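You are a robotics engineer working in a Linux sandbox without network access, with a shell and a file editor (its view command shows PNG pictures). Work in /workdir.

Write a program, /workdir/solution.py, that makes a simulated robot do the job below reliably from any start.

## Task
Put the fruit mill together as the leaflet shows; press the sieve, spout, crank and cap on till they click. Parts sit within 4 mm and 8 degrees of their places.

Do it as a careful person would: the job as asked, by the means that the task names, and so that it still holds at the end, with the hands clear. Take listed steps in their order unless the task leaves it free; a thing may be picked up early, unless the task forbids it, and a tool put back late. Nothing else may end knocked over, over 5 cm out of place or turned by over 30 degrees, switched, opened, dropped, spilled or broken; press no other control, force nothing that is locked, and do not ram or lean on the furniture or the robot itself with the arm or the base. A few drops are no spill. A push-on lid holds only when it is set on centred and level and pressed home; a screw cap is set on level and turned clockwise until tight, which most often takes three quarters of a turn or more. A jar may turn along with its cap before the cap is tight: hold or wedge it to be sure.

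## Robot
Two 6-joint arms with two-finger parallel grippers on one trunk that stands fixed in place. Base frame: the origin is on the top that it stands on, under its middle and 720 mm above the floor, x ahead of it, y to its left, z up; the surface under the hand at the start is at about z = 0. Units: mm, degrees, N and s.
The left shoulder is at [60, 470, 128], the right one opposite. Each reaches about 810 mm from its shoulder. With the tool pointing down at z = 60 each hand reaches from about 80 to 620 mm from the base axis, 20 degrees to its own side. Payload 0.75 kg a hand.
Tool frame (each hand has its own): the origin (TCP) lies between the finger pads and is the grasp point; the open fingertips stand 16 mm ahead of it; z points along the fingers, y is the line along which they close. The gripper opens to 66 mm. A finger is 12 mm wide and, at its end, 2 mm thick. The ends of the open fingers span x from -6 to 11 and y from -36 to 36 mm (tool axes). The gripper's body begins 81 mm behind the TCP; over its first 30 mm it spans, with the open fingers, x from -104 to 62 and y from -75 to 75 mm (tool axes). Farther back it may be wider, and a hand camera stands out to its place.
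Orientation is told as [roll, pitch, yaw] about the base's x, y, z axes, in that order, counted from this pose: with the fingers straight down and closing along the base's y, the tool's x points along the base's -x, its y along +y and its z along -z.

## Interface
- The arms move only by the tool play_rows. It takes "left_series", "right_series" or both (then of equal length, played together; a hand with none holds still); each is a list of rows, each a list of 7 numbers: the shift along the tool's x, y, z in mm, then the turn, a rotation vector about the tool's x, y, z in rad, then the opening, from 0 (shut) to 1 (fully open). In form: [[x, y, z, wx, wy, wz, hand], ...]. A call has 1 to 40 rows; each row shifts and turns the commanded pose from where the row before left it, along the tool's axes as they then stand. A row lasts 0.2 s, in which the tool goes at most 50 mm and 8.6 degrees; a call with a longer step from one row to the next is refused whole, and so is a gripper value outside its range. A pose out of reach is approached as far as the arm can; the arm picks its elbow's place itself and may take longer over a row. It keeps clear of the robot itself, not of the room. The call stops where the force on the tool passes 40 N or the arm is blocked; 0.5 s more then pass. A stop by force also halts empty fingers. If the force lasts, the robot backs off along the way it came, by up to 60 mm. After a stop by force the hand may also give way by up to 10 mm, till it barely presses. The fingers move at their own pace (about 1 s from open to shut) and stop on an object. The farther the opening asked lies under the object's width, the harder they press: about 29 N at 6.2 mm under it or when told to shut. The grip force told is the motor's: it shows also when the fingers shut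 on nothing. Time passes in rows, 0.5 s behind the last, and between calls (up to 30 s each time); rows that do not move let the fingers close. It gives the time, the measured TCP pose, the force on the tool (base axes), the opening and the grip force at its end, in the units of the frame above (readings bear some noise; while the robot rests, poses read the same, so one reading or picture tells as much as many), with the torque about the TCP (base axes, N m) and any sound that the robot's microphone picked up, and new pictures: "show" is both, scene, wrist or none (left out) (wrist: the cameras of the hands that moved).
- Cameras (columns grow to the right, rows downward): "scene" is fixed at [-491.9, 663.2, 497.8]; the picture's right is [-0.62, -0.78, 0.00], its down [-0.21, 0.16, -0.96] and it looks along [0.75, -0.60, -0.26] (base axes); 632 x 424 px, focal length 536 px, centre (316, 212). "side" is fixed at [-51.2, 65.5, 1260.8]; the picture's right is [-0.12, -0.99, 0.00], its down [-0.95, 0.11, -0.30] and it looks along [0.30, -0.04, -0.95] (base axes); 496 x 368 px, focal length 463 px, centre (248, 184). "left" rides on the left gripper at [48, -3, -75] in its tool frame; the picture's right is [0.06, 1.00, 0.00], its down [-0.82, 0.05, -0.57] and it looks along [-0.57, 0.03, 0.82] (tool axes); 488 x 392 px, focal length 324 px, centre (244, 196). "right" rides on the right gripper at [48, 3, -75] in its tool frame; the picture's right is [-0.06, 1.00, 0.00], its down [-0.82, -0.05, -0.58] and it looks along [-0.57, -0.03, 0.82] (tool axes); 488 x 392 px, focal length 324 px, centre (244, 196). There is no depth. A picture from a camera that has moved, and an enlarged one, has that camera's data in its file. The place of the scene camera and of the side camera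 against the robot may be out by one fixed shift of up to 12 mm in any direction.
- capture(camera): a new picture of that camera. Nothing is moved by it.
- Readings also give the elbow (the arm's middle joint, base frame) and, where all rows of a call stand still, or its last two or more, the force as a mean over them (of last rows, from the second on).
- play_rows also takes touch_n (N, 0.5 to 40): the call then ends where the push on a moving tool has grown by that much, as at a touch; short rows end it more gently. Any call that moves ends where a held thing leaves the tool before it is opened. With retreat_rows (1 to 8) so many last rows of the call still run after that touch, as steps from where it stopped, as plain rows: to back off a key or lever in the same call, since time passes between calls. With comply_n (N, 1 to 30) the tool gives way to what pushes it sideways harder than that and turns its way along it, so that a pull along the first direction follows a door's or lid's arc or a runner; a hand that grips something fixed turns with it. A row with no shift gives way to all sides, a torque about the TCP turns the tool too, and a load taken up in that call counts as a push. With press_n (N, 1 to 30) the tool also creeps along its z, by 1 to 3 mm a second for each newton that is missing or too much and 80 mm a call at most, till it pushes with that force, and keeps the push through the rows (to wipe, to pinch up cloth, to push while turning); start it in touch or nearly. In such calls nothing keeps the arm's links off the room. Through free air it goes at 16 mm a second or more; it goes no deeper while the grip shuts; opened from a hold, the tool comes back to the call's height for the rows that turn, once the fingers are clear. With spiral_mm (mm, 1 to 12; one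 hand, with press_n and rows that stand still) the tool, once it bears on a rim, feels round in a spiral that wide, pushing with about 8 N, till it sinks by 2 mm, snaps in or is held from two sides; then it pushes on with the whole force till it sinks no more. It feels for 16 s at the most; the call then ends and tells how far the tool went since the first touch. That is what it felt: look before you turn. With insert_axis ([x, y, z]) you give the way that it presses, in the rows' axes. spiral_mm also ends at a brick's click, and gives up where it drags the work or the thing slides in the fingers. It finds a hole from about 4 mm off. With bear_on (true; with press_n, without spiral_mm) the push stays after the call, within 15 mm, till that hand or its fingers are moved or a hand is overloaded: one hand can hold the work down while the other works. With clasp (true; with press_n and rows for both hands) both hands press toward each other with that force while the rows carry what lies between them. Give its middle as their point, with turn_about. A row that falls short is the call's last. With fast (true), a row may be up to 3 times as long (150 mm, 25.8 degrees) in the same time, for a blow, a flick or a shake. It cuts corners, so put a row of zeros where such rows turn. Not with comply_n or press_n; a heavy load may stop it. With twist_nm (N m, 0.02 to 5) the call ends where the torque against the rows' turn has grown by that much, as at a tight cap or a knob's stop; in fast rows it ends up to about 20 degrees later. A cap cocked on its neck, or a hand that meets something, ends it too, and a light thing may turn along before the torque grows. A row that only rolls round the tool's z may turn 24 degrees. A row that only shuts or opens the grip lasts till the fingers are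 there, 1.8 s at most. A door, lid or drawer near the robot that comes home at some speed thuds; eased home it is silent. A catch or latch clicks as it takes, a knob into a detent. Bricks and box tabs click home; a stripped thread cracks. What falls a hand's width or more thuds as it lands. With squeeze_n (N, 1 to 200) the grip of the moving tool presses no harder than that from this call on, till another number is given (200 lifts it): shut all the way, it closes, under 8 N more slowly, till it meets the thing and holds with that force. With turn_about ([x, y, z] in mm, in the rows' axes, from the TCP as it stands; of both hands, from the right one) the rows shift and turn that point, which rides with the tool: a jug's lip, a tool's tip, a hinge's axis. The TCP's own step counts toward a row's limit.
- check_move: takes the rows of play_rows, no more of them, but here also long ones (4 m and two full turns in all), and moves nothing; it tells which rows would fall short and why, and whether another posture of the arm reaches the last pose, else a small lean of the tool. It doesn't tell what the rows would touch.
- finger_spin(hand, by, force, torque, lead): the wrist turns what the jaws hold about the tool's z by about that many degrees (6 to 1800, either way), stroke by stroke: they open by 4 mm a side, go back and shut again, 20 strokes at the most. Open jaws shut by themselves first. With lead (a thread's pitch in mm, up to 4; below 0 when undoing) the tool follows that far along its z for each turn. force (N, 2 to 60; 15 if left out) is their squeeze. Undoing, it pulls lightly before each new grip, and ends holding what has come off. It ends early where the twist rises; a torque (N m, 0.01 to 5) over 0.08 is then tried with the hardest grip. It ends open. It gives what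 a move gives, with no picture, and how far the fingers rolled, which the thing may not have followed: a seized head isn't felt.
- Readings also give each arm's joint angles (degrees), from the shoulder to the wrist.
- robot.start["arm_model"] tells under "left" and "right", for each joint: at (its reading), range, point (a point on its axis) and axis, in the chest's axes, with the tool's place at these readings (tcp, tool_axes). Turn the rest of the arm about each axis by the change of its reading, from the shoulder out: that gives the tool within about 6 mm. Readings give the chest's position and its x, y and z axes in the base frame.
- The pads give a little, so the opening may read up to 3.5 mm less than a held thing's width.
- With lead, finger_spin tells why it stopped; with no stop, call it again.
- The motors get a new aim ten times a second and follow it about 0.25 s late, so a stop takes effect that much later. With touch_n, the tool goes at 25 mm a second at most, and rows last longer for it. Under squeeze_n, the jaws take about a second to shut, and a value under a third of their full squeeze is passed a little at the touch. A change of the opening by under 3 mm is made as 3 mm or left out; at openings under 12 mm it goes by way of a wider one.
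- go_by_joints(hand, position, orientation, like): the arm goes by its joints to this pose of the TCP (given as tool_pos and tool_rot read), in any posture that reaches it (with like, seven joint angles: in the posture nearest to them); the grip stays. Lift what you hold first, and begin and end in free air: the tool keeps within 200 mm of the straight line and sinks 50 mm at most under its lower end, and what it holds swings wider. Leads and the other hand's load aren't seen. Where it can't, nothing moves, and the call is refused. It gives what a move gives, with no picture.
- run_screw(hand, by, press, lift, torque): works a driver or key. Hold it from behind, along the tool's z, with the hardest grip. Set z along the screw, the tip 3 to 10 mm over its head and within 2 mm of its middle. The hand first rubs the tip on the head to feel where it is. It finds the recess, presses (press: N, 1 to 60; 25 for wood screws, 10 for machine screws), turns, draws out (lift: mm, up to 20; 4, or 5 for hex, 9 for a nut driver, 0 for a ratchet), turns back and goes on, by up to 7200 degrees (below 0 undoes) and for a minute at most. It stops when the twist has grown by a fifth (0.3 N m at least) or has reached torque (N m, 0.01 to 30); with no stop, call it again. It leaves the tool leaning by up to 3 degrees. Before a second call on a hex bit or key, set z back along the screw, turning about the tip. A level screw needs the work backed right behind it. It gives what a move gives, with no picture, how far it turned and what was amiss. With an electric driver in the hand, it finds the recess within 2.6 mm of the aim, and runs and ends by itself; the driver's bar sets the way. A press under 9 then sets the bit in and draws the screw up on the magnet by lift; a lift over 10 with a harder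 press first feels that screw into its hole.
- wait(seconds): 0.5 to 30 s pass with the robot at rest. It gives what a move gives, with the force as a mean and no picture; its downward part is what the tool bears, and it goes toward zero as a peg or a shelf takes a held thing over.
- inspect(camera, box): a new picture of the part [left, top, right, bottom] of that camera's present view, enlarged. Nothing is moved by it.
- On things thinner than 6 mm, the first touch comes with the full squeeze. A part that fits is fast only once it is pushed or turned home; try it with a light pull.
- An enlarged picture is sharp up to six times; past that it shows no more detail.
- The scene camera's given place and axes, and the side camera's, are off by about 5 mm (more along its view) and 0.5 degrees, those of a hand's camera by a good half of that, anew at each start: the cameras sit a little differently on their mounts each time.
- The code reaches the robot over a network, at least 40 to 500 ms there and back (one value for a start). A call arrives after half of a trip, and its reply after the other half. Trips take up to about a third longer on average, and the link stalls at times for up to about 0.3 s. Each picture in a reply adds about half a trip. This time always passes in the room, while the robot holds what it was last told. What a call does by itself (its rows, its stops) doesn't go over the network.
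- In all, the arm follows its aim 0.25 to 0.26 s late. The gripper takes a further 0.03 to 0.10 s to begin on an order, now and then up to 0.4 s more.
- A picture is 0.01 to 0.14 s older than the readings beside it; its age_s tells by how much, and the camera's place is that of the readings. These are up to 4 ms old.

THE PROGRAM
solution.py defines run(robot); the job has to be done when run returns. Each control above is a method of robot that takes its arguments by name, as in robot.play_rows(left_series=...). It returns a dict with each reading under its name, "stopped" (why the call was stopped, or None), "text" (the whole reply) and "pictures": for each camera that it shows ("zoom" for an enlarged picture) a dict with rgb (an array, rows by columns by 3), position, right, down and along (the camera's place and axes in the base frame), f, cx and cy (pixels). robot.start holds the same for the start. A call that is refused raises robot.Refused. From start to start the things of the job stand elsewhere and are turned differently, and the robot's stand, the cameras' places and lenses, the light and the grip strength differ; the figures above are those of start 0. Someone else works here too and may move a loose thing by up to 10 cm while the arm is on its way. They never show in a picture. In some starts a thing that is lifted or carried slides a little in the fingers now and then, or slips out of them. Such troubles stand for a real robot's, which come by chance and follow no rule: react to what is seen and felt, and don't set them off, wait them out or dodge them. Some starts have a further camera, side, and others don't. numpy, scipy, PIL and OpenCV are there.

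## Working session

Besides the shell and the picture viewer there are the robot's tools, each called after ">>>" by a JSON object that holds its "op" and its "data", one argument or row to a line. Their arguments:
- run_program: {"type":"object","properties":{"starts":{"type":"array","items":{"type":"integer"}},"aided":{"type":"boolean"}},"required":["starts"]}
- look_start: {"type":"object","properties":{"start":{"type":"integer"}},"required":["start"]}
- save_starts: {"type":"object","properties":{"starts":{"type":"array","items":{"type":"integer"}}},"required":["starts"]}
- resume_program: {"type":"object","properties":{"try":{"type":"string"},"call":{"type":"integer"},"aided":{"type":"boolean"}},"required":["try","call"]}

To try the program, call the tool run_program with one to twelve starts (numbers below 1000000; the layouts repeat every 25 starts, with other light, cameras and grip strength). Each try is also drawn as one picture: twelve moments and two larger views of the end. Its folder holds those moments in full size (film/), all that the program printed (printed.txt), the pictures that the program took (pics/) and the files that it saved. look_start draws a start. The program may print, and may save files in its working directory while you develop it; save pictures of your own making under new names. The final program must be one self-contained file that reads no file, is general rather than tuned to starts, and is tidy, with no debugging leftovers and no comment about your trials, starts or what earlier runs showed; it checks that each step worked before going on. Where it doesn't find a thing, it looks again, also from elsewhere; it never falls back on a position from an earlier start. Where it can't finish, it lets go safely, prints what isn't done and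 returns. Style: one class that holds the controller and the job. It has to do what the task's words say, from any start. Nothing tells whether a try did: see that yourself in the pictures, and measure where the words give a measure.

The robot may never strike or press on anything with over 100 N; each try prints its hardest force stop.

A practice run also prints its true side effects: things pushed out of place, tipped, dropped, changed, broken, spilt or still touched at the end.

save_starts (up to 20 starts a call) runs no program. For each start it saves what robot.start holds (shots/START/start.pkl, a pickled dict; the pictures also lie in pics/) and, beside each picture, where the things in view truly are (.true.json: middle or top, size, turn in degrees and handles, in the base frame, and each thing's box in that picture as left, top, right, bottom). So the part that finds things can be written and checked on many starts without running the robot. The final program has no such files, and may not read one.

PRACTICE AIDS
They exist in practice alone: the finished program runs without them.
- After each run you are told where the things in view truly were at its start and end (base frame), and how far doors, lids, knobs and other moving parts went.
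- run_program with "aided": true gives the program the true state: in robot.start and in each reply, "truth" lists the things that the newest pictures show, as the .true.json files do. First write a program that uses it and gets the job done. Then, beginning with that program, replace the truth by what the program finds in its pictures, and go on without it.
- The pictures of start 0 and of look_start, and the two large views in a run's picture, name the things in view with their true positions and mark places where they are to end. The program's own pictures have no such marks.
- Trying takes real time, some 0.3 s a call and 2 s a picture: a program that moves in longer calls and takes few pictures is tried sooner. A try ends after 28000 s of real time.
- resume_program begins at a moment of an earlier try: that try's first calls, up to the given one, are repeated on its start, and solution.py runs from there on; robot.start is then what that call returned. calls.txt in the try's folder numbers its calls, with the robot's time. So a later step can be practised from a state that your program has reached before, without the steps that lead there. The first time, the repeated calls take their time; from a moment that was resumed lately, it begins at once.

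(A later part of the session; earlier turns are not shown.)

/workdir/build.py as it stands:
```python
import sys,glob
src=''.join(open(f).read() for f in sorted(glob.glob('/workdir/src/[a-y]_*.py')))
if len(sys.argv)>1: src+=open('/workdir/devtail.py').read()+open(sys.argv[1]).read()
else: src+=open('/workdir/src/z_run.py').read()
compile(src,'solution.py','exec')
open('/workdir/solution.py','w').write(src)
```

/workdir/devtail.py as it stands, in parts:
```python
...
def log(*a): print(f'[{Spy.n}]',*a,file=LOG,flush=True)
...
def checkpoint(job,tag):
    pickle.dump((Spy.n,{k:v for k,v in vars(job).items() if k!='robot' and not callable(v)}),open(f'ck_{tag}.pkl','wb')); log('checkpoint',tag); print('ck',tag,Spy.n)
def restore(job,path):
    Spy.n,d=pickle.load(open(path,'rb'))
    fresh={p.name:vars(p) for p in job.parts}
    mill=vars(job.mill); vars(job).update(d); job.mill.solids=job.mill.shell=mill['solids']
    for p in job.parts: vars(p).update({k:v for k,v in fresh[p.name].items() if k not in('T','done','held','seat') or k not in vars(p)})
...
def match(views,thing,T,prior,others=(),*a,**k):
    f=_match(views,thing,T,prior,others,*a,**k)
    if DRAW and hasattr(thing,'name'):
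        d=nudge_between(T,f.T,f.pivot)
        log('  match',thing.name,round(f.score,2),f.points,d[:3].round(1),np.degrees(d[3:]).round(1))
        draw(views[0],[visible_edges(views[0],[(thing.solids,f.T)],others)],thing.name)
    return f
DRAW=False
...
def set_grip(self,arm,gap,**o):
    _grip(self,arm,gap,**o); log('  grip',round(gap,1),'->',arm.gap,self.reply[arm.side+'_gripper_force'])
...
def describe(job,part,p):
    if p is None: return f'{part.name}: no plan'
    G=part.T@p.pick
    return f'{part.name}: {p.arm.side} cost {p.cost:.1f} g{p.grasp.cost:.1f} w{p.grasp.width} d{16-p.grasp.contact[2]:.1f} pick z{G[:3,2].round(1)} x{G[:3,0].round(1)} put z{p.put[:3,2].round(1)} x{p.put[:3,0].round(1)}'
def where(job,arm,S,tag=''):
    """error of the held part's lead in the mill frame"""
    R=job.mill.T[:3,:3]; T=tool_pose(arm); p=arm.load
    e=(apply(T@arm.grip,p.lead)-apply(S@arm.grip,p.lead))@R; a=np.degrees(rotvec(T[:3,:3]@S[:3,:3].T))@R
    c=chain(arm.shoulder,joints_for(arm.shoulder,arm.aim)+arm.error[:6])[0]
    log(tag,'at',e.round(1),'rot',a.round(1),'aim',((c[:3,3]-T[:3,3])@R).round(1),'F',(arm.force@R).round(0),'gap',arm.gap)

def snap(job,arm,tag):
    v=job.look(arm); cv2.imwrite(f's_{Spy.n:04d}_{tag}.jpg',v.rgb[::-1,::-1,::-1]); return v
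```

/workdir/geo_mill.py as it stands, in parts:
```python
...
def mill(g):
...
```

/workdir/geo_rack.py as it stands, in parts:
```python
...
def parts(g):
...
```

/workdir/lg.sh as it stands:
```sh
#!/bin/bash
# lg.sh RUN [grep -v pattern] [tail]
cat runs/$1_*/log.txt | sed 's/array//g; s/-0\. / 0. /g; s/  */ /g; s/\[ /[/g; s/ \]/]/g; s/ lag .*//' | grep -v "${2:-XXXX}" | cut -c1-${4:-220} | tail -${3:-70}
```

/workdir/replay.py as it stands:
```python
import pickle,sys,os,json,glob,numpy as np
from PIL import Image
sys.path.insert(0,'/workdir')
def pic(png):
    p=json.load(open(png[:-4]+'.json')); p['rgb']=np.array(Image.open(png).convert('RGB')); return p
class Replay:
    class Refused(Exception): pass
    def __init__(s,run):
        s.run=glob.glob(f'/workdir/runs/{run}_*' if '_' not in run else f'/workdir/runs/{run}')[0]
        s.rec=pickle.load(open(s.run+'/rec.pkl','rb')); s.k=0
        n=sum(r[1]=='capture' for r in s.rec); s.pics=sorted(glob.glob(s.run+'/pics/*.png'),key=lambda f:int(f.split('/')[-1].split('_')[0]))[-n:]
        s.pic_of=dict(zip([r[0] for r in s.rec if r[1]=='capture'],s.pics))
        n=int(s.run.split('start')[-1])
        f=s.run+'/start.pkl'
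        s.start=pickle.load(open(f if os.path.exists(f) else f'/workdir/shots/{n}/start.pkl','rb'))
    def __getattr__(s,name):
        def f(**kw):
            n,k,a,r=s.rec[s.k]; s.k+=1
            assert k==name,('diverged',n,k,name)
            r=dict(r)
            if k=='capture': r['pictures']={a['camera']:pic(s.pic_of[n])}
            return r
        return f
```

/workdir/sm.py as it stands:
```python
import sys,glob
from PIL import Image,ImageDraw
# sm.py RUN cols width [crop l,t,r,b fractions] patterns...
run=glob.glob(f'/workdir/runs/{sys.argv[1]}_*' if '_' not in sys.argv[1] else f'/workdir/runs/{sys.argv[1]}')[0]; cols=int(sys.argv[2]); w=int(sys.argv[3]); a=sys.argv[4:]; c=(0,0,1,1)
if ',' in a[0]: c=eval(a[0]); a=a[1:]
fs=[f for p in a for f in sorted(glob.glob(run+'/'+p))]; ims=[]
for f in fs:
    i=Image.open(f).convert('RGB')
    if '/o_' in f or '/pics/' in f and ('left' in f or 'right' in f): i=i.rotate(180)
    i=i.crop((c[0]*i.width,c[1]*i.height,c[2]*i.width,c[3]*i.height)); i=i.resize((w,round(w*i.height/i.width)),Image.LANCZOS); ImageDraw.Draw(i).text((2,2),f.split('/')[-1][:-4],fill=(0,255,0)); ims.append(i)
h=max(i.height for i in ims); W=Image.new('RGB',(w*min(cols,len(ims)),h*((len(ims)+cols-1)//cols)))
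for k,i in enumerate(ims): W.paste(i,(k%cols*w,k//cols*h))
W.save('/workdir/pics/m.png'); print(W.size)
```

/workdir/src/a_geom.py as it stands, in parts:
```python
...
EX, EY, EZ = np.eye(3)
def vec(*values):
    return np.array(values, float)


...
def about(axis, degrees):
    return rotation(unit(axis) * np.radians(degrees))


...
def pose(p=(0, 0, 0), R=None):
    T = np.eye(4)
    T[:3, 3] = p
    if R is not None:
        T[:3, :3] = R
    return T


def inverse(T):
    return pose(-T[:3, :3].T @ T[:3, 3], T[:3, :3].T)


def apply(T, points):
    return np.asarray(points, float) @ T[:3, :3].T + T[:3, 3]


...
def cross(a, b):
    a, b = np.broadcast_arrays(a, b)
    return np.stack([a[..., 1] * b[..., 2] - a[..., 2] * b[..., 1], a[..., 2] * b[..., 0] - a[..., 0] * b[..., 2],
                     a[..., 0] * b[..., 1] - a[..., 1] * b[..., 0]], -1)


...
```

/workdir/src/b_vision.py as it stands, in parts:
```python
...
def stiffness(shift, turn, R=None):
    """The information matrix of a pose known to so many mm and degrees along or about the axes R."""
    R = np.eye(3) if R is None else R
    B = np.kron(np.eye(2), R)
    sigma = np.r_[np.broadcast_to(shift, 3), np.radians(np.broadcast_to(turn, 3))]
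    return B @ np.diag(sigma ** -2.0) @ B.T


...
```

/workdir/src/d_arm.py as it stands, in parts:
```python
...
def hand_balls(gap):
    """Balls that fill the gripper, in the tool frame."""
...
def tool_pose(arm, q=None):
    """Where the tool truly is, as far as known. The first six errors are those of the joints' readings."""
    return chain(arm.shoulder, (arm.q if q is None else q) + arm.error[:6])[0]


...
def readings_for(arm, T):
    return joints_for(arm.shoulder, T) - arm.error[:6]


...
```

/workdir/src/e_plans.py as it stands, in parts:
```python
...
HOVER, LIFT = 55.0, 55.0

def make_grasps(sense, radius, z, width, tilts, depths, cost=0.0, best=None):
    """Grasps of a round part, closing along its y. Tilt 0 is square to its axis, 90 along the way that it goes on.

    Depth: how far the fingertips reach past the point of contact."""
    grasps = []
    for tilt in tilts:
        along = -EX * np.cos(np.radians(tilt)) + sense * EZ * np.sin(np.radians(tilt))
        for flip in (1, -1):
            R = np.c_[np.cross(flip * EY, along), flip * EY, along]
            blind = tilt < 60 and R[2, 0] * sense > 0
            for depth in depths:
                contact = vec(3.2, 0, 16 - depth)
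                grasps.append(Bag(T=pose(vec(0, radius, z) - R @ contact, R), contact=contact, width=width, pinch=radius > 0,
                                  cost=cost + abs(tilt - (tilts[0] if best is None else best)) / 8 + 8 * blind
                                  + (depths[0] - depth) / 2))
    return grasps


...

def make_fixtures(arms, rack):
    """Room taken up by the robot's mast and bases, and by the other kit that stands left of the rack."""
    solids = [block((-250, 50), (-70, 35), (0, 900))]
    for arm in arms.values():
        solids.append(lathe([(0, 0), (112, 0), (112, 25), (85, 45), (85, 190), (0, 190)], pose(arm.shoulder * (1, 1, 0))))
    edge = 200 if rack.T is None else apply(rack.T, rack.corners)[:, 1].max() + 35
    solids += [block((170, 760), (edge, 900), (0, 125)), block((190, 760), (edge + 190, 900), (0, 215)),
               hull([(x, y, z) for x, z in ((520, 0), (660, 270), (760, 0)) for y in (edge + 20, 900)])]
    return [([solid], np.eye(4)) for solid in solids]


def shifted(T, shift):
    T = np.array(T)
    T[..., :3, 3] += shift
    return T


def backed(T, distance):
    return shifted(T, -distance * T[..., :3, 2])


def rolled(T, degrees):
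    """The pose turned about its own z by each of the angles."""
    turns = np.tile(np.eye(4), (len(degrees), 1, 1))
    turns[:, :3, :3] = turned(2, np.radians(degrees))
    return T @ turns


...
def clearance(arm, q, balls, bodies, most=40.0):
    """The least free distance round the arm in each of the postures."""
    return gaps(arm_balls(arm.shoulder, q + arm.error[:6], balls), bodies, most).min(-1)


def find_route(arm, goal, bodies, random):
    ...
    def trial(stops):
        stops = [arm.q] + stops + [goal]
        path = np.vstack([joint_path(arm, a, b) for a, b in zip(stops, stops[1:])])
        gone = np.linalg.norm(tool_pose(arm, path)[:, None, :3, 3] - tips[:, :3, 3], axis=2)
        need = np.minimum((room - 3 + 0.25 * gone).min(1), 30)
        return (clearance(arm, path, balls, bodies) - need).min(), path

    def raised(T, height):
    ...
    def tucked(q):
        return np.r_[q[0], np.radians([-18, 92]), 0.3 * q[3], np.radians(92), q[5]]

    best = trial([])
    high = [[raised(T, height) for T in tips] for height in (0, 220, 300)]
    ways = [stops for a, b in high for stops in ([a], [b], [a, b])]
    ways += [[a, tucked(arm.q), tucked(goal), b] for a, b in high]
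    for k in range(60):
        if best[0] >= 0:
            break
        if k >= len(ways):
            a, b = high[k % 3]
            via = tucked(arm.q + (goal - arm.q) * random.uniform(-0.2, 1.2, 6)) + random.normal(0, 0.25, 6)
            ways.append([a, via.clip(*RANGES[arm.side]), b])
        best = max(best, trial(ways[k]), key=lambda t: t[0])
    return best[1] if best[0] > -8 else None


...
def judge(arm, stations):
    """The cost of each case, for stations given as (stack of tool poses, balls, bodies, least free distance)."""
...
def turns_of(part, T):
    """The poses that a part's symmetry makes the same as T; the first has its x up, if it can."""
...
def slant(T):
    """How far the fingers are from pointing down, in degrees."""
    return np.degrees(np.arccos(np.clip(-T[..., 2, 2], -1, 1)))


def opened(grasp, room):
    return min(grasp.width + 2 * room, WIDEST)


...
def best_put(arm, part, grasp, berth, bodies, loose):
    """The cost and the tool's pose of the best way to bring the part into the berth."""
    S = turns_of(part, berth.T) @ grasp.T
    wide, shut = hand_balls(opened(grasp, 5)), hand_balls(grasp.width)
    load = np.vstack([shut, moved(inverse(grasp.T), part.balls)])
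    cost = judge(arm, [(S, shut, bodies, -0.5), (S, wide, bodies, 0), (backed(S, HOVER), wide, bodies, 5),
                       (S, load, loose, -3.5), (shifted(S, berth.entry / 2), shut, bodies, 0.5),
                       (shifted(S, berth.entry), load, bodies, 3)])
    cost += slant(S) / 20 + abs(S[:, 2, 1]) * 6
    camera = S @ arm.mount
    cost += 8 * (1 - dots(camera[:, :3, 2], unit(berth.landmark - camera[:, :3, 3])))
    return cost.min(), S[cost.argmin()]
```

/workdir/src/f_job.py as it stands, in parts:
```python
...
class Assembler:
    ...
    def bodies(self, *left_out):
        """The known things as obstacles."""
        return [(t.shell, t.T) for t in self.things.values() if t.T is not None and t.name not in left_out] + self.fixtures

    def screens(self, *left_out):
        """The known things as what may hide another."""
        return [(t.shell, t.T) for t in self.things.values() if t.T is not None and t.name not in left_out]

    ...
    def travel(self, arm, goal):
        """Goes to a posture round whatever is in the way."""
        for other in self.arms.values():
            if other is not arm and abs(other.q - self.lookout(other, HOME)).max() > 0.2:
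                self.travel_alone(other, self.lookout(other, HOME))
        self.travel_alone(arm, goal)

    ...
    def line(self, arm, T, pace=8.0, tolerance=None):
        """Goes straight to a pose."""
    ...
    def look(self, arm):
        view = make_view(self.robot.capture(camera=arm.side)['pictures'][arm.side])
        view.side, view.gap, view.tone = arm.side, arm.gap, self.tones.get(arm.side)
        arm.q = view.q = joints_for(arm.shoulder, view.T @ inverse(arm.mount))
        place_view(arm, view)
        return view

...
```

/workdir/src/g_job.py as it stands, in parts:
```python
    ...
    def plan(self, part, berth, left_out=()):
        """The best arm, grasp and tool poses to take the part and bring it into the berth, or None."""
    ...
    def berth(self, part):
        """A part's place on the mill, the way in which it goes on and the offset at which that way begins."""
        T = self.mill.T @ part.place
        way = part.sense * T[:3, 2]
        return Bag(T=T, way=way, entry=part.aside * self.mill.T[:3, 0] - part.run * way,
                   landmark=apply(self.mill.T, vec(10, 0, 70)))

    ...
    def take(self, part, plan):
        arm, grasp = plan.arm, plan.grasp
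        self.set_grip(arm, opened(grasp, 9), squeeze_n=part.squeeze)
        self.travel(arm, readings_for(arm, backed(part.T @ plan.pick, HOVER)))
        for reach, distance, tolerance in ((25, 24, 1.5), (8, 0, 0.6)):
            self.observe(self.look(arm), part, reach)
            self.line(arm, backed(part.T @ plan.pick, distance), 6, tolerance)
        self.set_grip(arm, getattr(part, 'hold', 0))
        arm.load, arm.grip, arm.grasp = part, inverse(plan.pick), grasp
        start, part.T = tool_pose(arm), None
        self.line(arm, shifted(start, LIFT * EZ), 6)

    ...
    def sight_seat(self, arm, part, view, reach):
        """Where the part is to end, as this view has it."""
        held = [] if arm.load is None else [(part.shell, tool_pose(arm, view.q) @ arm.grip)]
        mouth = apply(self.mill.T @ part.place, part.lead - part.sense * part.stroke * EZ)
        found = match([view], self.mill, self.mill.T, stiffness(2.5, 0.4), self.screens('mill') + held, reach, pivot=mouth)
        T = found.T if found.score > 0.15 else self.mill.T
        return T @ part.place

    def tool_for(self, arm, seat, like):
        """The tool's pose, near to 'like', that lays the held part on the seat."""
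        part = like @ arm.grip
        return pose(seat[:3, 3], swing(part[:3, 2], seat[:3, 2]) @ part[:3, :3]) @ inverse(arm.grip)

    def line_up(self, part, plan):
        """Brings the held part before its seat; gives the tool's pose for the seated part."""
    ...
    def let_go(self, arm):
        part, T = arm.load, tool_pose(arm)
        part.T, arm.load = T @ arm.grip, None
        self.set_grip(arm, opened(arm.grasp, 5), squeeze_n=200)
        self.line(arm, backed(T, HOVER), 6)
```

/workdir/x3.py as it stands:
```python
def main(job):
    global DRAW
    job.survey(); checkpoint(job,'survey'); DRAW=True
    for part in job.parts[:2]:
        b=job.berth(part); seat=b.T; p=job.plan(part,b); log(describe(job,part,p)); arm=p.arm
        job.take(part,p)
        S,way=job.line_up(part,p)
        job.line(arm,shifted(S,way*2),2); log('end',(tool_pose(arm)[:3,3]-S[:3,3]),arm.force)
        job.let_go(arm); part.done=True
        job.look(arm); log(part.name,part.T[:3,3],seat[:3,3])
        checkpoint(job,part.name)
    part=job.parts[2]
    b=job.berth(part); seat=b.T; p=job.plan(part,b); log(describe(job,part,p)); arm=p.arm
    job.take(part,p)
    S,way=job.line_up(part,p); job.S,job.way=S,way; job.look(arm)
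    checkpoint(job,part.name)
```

View /workdir/pics/m.png

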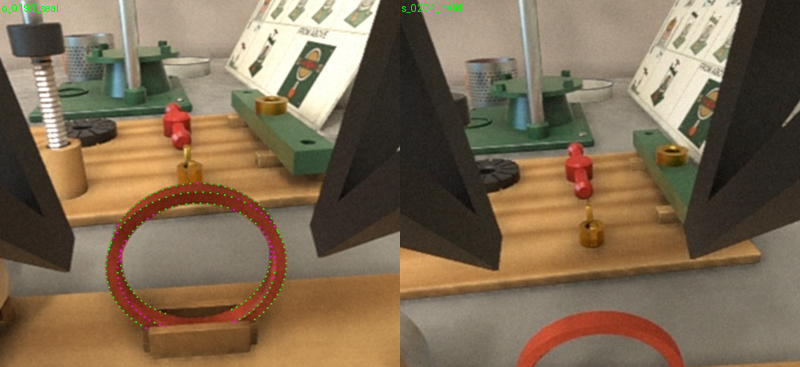

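```bash
cd /workdir && python3 - <<'E'
s=open('src/e_plans.py').read()
a=s.index('def make_grasps'); b=s.index('def make_fixtures')
s=s[:a]+'''def make_grasp(point, along, across, width, depth, cost, short=0.0):
    """Depth: how far the fingertips reach past the point of contact. Short: how far from its seat the part is let go."""
    R, contact = np.c_[np.cross(across, along), across, along], vec(3.2, 0, 16 - depth)
    return Bag(T=pose(point - R @ contact, R), contact=contact, width=width, cost=cost, short=short)


def round_grasps(sense, radius, z, width, tilts, depths, cost=0.0):
    """Grasps across a round part, or of its wall. Tilt 0 is square to its axis, 90 along the way that it goes on."""
    grasps = []
    for tilt in tilts:
        along = -EX * np.cos(np.radians(tilt)) + sense * EZ * np.sin(np.radians(tilt))
        for across in (EY, -EY):
            blind = tilt < 60 and np.cross(across, along)[2] * sense > 0
            grasps += [make_grasp(vec(0, radius, z), along, across, width, depth,
                                  cost + abs(tilt - tilts[0]) / 8 + 8 * blind + (depths[0] - depth) / 2) for depth in depths]
    return grasps


def face_grasps(point, along, width, leans, depth, short):
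    """Grasps that close along the part's axis."""
    return [make_grasp(vec(*point), about(EZ, lean) @ along, across, width, depth, 0, short)
            for lean in leans for across in (EZ, -EZ)]


def fingertip_pushes(sense, z, gap):
    """Poses in which the fingertips, so far apart, bear on a part's back face."""
    pushes = []
    for tilt in (45, 35, 55, 25, 65):
        along = -EX * np.cos(np.radians(tilt)) + sense * EZ * np.sin(np.radians(tilt))
        across = EY if np.cross(EY, along)[2] * sense < 0 else -EY
        push = make_grasp(z * EZ, along, across, gap, 0, abs(tilt - 45) / 8)
        push.T = shifted(push.T, 5 * push.T[:3, 0])
        pushes.append(push)
    return pushes


def make_methods():
    """For each part: the sense along its z in which it goes on, how far, onto what, and how it is held and pushed."""
    def method(sense, stroke, base, grasps, push=None, clicks=False, run=None, aside=0):
        return Bag(sense=sense, stroke=stroke, base=base, grasps=grasps, clicks=clicks, run=run or stroke + 25, aside=aside,
                   pushes=fingertip_pushes(sense, *push) if push else [])

    slants, steep = (30, 40, 20, 50, 10), (90, 70, 110, 50, 130)
    return dict(
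        bowl=method(-1, 4, 'mill', round_grasps(-1, 40.1, 39.5, 3.2, steep, [9]), run=20, aside=28),
        cup=method(-1, 4, 'mill', round_grasps(-1, 0, 40, 49.8, (90, 70, 50, 30), [8])
                   + round_grasps(-1, 23.6, 42, 3.2, steep, [9], 3)),
        auger=method(-1, 118.7, 'mill', round_grasps(-1, 0, 82, 29, slants, [8]), (137.5, 2)),
        seal=method(-1, 17.1, 'mill', face_grasps((26, 0, 3), -EX, 5.9, [0], 2, 9), (5.9, 49), run=105),
        sieve=method(-1, 10.8, 'mill', round_grasps(-1, 0, 25, 39.8, slants, [8, 5]), (13.8, 47), True, 100),
        spout=method(-1, 12.4, 'sieve', round_grasps(-1, 0, 12, 31.2, slants, [6, 4]), (36, 19), True),
        collar=method(1, 38.5, 'auger', round_grasps(1, 0, 5, 23.4, slants, [5, 2.5, 1.5]), (0, 14)),
        crank=method(1, 26.3, 'auger', face_grasps((26, 0, 4), EY, 6, (0, -15, 15, -30, 30), 5, 6), (0, 14), True),
        cap=method(1, 12.2, 'auger', round_grasps(1, 0, 8, 21.2, slants, [5, 2.5, 1.5]), (0, 3), True),
        hopper=method(-1, 20.4, 'mill', round_grasps(-1, 45.4, 67, 3.6, steep, [7.5])),
        pusher=method(-1, 63, 'hopper', round_grasps(-1, 0, 88, 24.6, (90, 70, 50, 30), [6])))


'''+s[b:]
s=s.replace('''        need = np.minimum((room - 3 + 0.25 * gone).min(1), 30)
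        return (clearance(arm, path, balls, bodies) - need).min(), path
''','''        free = clearance(arm, path, balls, bodies)
        need = np.minimum((room - 3 + 0.2 * np.maximum(gone - 30, 0)).min(1), 30)
        return (free - need).min() if (free > np.minimum(need, 12) - 3).all() else -np.inf, path
''').replace("if best[0] >= 0:","if best[0] >= -k / 4:").replace("return best[1] if best[0] > -8 else None","return best[1] if np.isfinite(best[0]) else None")
s=s.replace("S = turns_of(part, berth.T) @ grasp.T","S = shifted(turns_of(part, berth.T) @ grasp.T, -grasp.short * berth.way)")
s=s.replace("shifted(S, berth.entry / 2)","shifted(S, -berth.way * part.stroke)").replace("(shifted(S, berth.entry), load","(shifted(S, berth.entry + grasp.short * berth.way), load")
s=s.replace("opened(grasp, 5)","opened(grasp, 3.5)")
s+='''

def best_push(arm, part, push, T, bodies):
    """The cost and the tool's pose of the best way to push on the part, which ends at T."""
    S, way, balls = rolled(turns_of(part, T)[0], np.arange(-60, 61, 15)), part.sense * T[:3, 2], hand_balls(push.width)
    if not part.round:
        S = np.concatenate([S, rolled(T, np.arange(120, 241, 15))])
    S = S @ push.T
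    cost = judge(arm, [(S, balls, bodies, 0), (shifted(S, -way * part.stroke), balls, bodies, 0),
                       (backed(shifted(S, -way * part.stroke), HOVER), balls, bodies, 5)])
    cost += push.cost + slant(S) / 20 + abs(S[:, 2, 1]) * 6
    return cost.min(), S[cost.argmin()]
'''
open('src/e_plans.py','w').write(s)
s=open('src/g_job.py').read()
s=s.replace("self.set_grip(arm, getattr(part, 'hold', 0))","self.set_grip(arm, 0)").replace(", squeeze_n=part.squeeze","").replace("opened(arm.grasp, 5), squeeze_n=200","opened(arm.grasp, 3.5)")
s=s.replace("    def tool_for(self","    def tool_for(self")
open('src/g_job.py','w').write(s)
E
python3 build.py x3.py; python3 t25.py | grep "^seal\|^sieve\|^crank\|^auger"
cat > x5.py <<'E'
def main(job):
    global DRAW
    restore(job,'/workdir/runs/019_start4/ck_auger.pkl'); DRAW=True
    part=job.parts[3]; job.parts[2].T=job.mill.T@job.parts[2].place
    b=job.berth(part); p=job.plan(part,b); log(describe(job,part,p)); arm=p.arm
    job.take(part,p)
    S,way=job.line_up(part,p); snap(job,arm,'before')
    for d in (15,p.grasp.short):
        job.line(arm,shifted(S,-way*d),2); where(job,arm,S,d)
    snap(job,arm,'on')
    job.let_go(arm); snap(job,arm,'after')
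    c,S,push=min(((*best_push(arm,part,push,b.T,job.bodies('seal')),push) for push in part.pushes),key=lambda x:x[0]); log(c,S[:3,2])
    job.set_grip(arm,push.width); job.travel(arm,readings_for(arm,backed(shifted(S,-way*part.stroke),HOVER)))
    v=snap(job,arm,'hover'); seat=job.sight_seat(arm,part,v,12); S=seat@inverse(b.T)@S
    job.line(arm,shifted(S,-way*(part.stroke+2)),6,0.8); snap(job,arm,'push0')
    job.line(arm,shifted(S,way*1),2); log((tool_pose(arm)[:3,3]-S[:3,3])@job.mill.T[:3,:3],arm.force); snap(job,arm,'push1')
    job.line(arm,backed(shifted(S,-way*5),HOVER)); v=snap(job,arm,'end')
    f=match([v],part,seat,stiffness((1,1,5),(4,4,10),seat[:3,:3]),job.screens('seal')); part.T=f.T; log(apply(inverse(job.mill.T),part.T[:3,3])); part.done=True
    checkpoint(job,'seal')
    part=job.parts[4]
    b=job.berth(part); p=job.plan(part,b); log(describe(job,part,p)); arm=p.arm
    job.take(part,p)
    S,way=job.line_up(part,p); job.S,job.way=S,way; job.look(arm)
    checkpoint(job,part.name)
E
python3 build.py x5.py
```

```text
auger: right cost 3.3 g1.2 w29 d8.0 pick z[ 0.   0.3 -0.9] x[-0.1 -0.9 -0.3] put z[ 0.   0.3 -0.9] x[ 0.  -0.9 -0.3] 0.1
seal: no plan 0.0
sieve: right cost 3.1 g0.0 w39.8 d8.0 pick z[ 0.   0.5 -0.9] x[-0.1 -0.9 -0.5] put z[ 0.   0.5 -0.9] x[ 0.  -0.9 -0.5] 0.2
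crank: no plan 0.0
```

```bash
cd /workdir && cat > x6.py <<'E'
def main(job):
    global DRAW
    restore(job,'/workdir/runs/019_start4/ck_auger.pkl'); DRAW=True
    part=job.parts[3]; job.parts[2].T=job.mill.T@job.parts[2].place
    part.grasps=round_grasps(-1,0,3,55.6,(30,),[9])
    for g in part.grasps: g.short=6
    b=job.berth(part); p=job.plan(part,b); log(describe(job,part,p)); arm=p.arm
    sg=job.set_grip
    job.set_grip=lambda a,g,**k: sg(a,g or 49,**k)
    job.take(part,p); snap(job,arm,'held'); log(arm.gap,job.reply['right_gripper_force'])
    job.check_load=lambda *a:None
    S,way=job.line_up(part,p); snap(job,arm,'before'); log(arm.gap,job.reply['right_gripper_force'])
    for d in (15,11,7):
        job.line(arm,shifted(S,-way*d),2); where(job,arm,S,d); snap(job,arm,d)
    job.let_go(arm); snap(job,arm,'after')
E
python3 build.py x6.py
```

```text
(no output)
```

>>> {"op": "resume_program", "data": {
  "try": "019_start4",
  "call": 184
}}

```text
start 4: the program ran to its end; ended at 361 s after 50 calls; force stops 0; side effects: none; picture: runs/021_start4/film.png
truly, at the start (base frame, mm): pulp bowl middle [256.0, -447.0, 24.0], turned 40.0 degrees; peel cup middle [472.0, -374.0, 26.0], turned -40.0 degrees; auger middle [228.0, 12.0, 40.0], turned -100.0 degrees; mill seal middle [404.0, 73.0, 40.0], turned -17.0 degrees; brass collar middle [385.0, 19.0, 40.0], turned -129.0 degrees; hopper middle [206.0, -304.0, 37.0], turned -111.0 degrees; pusher middle [490.0, -277.0, 49.0], turned 127.0 degrees; cone sieve middle [312.0, 56.0, 40.0], turned 84.0 degrees; peel spout middle [304.0, -45.0, 40.0], turned 84.0 degrees; crank middle [431.0, -59.0, 41.0], turned -4.0 degrees; crank cap middle [465.0, 23.0, 40.0], turned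 89.0 degrees; leaflet middle [634.0, 502.0, 133.0], turned -90.0 degrees; press handle middle [415.0, 312.0, 17.0], turned -90.0 degrees; hopper holder middle [425.0, -505.0, 11.0], turned -90.0 degrees; drain disc middle [330.0, 322.0, 13.0], turned -90.0 degrees; washer middle [245.0, 332.0, 19.0], turned -90.0 degrees
truly, at the end (base frame, mm): pulp bowl middle [356.0, -266.0, 32.0], turned 93.0 degrees; peel cup middle [357.0, -343.0, 34.0], turned -50.0 degrees; auger middle [355.0, -205.0, 104.0], turned -94.0 degrees; mill seal middle [405.0, 73.0, 40.0], turned -180.0 degrees; brass collar middle [385.0, 19.0, 40.0], turned 69.0 degrees; hopper middle [206.0, -304.0, 37.0], turned -111.0 degrees; pusher middle [490.0, -277.0, 49.0], turned 127.0 degrees; cone sieve middle [313.0, 56.0, 40.0], turned 86.0 degrees; peel spout middle [305.0, -45.0, 40.0], turned 86.0 degrees; crank middle [431.0, -59.0, 41.0], turned -5.0 degrees; crank cap middle [465.0, 22.0, 40.0], turned -95.0 degrees; leaflet middle [634.0, -210.0, 133.0], turned -90.0 degrees; drying rack middle [356.0, 2.0, 17.0], turned -95.0 degrees; hopper holder middle [425.0, -505.0, 11.0], turned -90.0 degrees; washer middle [245.0, 332.0, 19.0], turned -90.0 degrees; drain disc middle [330.0, 322.0, 13.0], turned -90.0 degrees
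calls 234 real 27
```

```bash
cd /workdir && ./lg.sh 021 "match rack"; python3 sm.py 021 6 250 .2,.2,.8,.95 's_*'
```

```text
[184] seal: right cost 4.8 g0.0 w55.6 d9.0 pick z[0. 0.5 -0.9] x[-0.1 -0.9 -0.5] put z[0. 0.5 -0.9] x[0. -0.9 -0.5]
[185] grip 66.0 -> 65.6 0.1
[187] match seal 0.49 203 [0.3 0. -0.5] [-0.1 0. -0.1]
[192] steer [-1.6 0.6 -8.4] -> [-0.1 2. 1.] 4
[193] match seal 0.47 200 [0.4 0.3 -0.3] [0.1 0. 0.]
[203] steer [-1.6 2.2 3.3] -> [-2. -0.4 -1.8] 9
[204] grip 49 -> 48.8 0.9
[206] 48.6 0.2
[209] match mill 0.33 561 [0.6 -1.1 0.6] [0.1 0. -0.2]
[213] steer [2.7 1.7 2.1] -> [0.1 0. -0.3] 3
[214] match mill 0.34 401 [0.4 -0.7 0.3] [0.1 -0.1 -0.2]
[224] steer [0.1 0.9 -0.4] -> [0.4 0.2 -2.2] 9
[225] 48.6 0.1
[226] 15 at [14.3 -0.2 0.6] rot [0.1 -0.1 0.1] aim [-1.4 -0.3 0.9] F [4. -8. -0.] gap 48.6
[228] 11 at [10.1 -1. 1.1] rot [0.1 -0.1 0.1] aim [-1.2 0.6 0.4] F [4. -7. 0.] gap 48.6
[230] 7 at [6.5 -1.2 1.4] rot [0.1 -0.1 0.1] aim [-1.6 0.7 0.1] F [4. -7. -1.] gap 48.6
[232] grip 62.6 -> 62.6 0.1
(1500, 252)
```

View /workdir/pics/m.png

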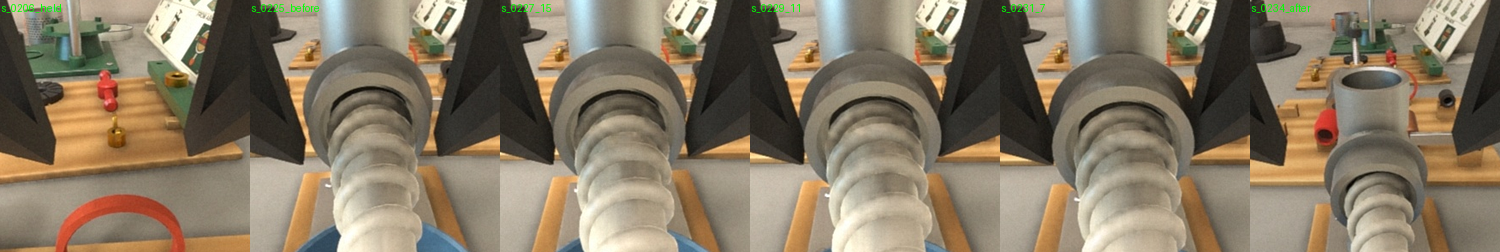

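```bash
cd /workdir && ls && wc -l src/* && cat build.py devtail.py
```

```text
all_cal.pkl
all_cal2.pkl
all_cal3.pkl
build.py
calib.py
dev.py
devtail.py
e1.py
e2.py
exp2_base.py
exp_base.py
finger.pkl
geo_all.py
geo_loose.py
geo_mill.py
geo_rack.py
kin.py
layouts.pkl
lg.sh
mill_cal.pkl
mkexp.py
mont.py
pics
rack_cal.pkl
rack_cams.pkl
replay.py
runs
shots
sm.py
solution.py
src
start0
t1.py
t10.py
t11.py
t12.py
t13.py
t14.py
t15.py
t16.out
t16.py
t17.py
t18.py
t19.py
t2.py
t20.py
t21.py
t22.py
t23.py
t24.py
t25.py
t26.py
t3.py
t4.py
t5.py
t6.py
t7.py
t8.py
t9.py
tab.py
tri.py
x1.py
x2.py
x3.py
x4.py
x5.py
x6.py
  237 src/a_geom.py
  213 src/b_vision.py
  150 src/b_vision2.py
  199 src/c_things.py
  191 src/d_arm.py
  223 src/e_plans.py
  233 src/f_job.py
  107 src/g_job.py
 1553 total
import sys,glob
src=''.join(open(f).read() for f in sorted(glob.glob('/workdir/src/[a-y]_*.py')))
if len(sys.argv)>1: src+=open('/workdir/devtail.py').read()+open(sys.argv[1]).read()
else: src+=open('/workdir/src/z_run.py').read()
compile(src,'solution.py','exec')
open('/workdir/solution.py','w').write(src)

import pickle,traceback,os
np.set_printoptions(precision=2,suppress=True,linewidth=200)
LOG=open('log.txt','w')
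def log(*a): print(f'[{Spy.n}]',*a,file=LOG,flush=True)
class Spy:
    n=0; rec=[]; truth={}
    def __init__(s,r): s._r=r; s.start=r.start if 'scene' in r.start.get('pictures',{}) and 'arm_model' in r.start and 'left' in r.start['pictures'] else pickle.load(open('/workdir/shots/4/start.pkl','rb')); s.Refused=r.Refused; s.see(r.start)
    def see(s,r):
        for t in r.get('truth') or []: Spy.truth[t['name']]=t
    def __getattr__(s,k):
        def f(**kw):
            r=getattr(s._r,k)(**kw); Spy.n+=1; s.see(r)
            Spy.rec.append((Spy.n,k,{a:b for a,b in kw.items() if 'series' not in a},{a:b for a,b in r.items() if a not in('pictures','truth')}))
            extra=[l for l in r['text'].split('\n') if not l.startswith(('time:','left_','right_','chest')) and 'joints allow' not in l]
            if k not in('capture','check_move') and (r['stopped'] or extra): log('REPLY',r['stopped'],' | '.join(extra)[:400])
            return r
        return f
def checkpoint(job,tag):
    pickle.dump((Spy.n,{k:v for k,v in vars(job).items() if k!='robot' and not callable(v)}),open(f'ck_{tag}.pkl','wb')); log('checkpoint',tag); print('ck',tag,Spy.n)
def restore(job,path):
    Spy.n,d=pickle.load(open(path,'rb'))
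    fresh={p.name:vars(p) for p in job.parts}
    mill=vars(job.mill); vars(job).update(d); job.mill.solids=job.mill.shell=mill['solids']
    for p in job.parts: vars(p).update({k:v for k,v in fresh[p.name].items() if k not in('T','done','held','seat') or k not in vars(p)})
def draw(view,edges,tag,scale=2):
    im=np.ascontiguousarray(cv2.resize(view.rgb,None,fx=scale,fy=scale,interpolation=cv2.INTER_CUBIC))
    for e in edges:
        if len(e.P):
            for (u,v),s in zip((project(view,e.P)[0]+0.5)*scale-0.5,backing(view,e)):
                cv2.circle(im,(int(round(u*8)),int(round(v*8))),8,(0,255,0) if s>0.25 else (255,0,255),-1,cv2.LINE_AA,3)
    cv2.imwrite(f'o_{Spy.n:04d}_{tag}.jpg',im[...,::-1])
_match=match
def match(views,thing,T,prior,others=(),*a,**k):
    f=_match(views,thing,T,prior,others,*a,**k)
    if DRAW and hasattr(thing,'name'):
        d=nudge_between(T,f.T,f.pivot)
        log('  match',thing.name,round(f.score,2),f.points,d[:3].round(1),np.degrees(d[3:]).round(1))
        draw(views[0],[visible_edges(views[0],[(thing.solids,f.T)],others)],thing.name)
    return f
DRAW=False
def run(robot):
    pickle.dump(robot.start,open('start.pkl','wb')); spy=Spy(robot); job=Assembler(spy); t0=time.time()
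    try: main(job)
    except Exception: tb=traceback.format_exc(); log(tb); print(tb[-120:])
    pickle.dump(Spy.rec,open('rec.pkl','wb')); print('calls',Spy.n,'real',round(time.time()-t0))
_steer=Assembler.steer
def steer(self,arm,goal,tolerance=0.5,tries=8):
    n=Spy.n; o=self.offset(arm,goal); r=_steer(self,arm,goal,tolerance,tries)
    log('  steer',o.round(1),'->',self.offset(arm,goal).round(1),Spy.n-n,'lag',np.degrees(arm.lag).round(1),'slack',np.degrees(arm.slack)); return r
Assembler.steer=steer
_grip=Assembler.set_grip
def set_grip(self,arm,gap,**o):
    _grip(self,arm,gap,**o); log('  grip',round(gap,1),'->',arm.gap,self.reply[arm.side+'_gripper_force'])
Assembler.set_grip=set_grip
def describe(job,part,p):
    if p is None: return f'{part.name}: no plan'
    G=part.T@p.pick
    return f'{part.name}: {p.arm.side} cost {p.cost:.1f} g{p.grasp.cost:.1f} w{p.grasp.width} d{16-p.grasp.contact[2]:.1f} pick z{G[:3,2].round(1)} x{G[:3,0].round(1)} put z{p.put[:3,2].round(1)} x{p.put[:3,0].round(1)}'
def where(job,arm,S,tag=''):
    """error of the held part's lead in the mill frame"""
    R=job.mill.T[:3,:3]; T=tool_pose(arm); p=arm.load
    e=(apply(T@arm.grip,p.lead)-apply(S@arm.grip,p.lead))@R; a=np.degrees(rotvec(T[:3,:3]@S[:3,:3].T))@R
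    c=chain(arm.shoulder,joints_for(arm.shoulder,arm.aim)+arm.error[:6])[0]
    log(tag,'at',e.round(1),'rot',a.round(1),'aim',((c[:3,3]-T[:3,3])@R).round(1),'F',(arm.force@R).round(0),'gap',arm.gap)

def snap(job,arm,tag):
    v=job.look(arm); cv2.imwrite(f's_{Spy.n:04d}_{tag}.jpg',v.rgb[::-1,::-1,::-1]); return v
```

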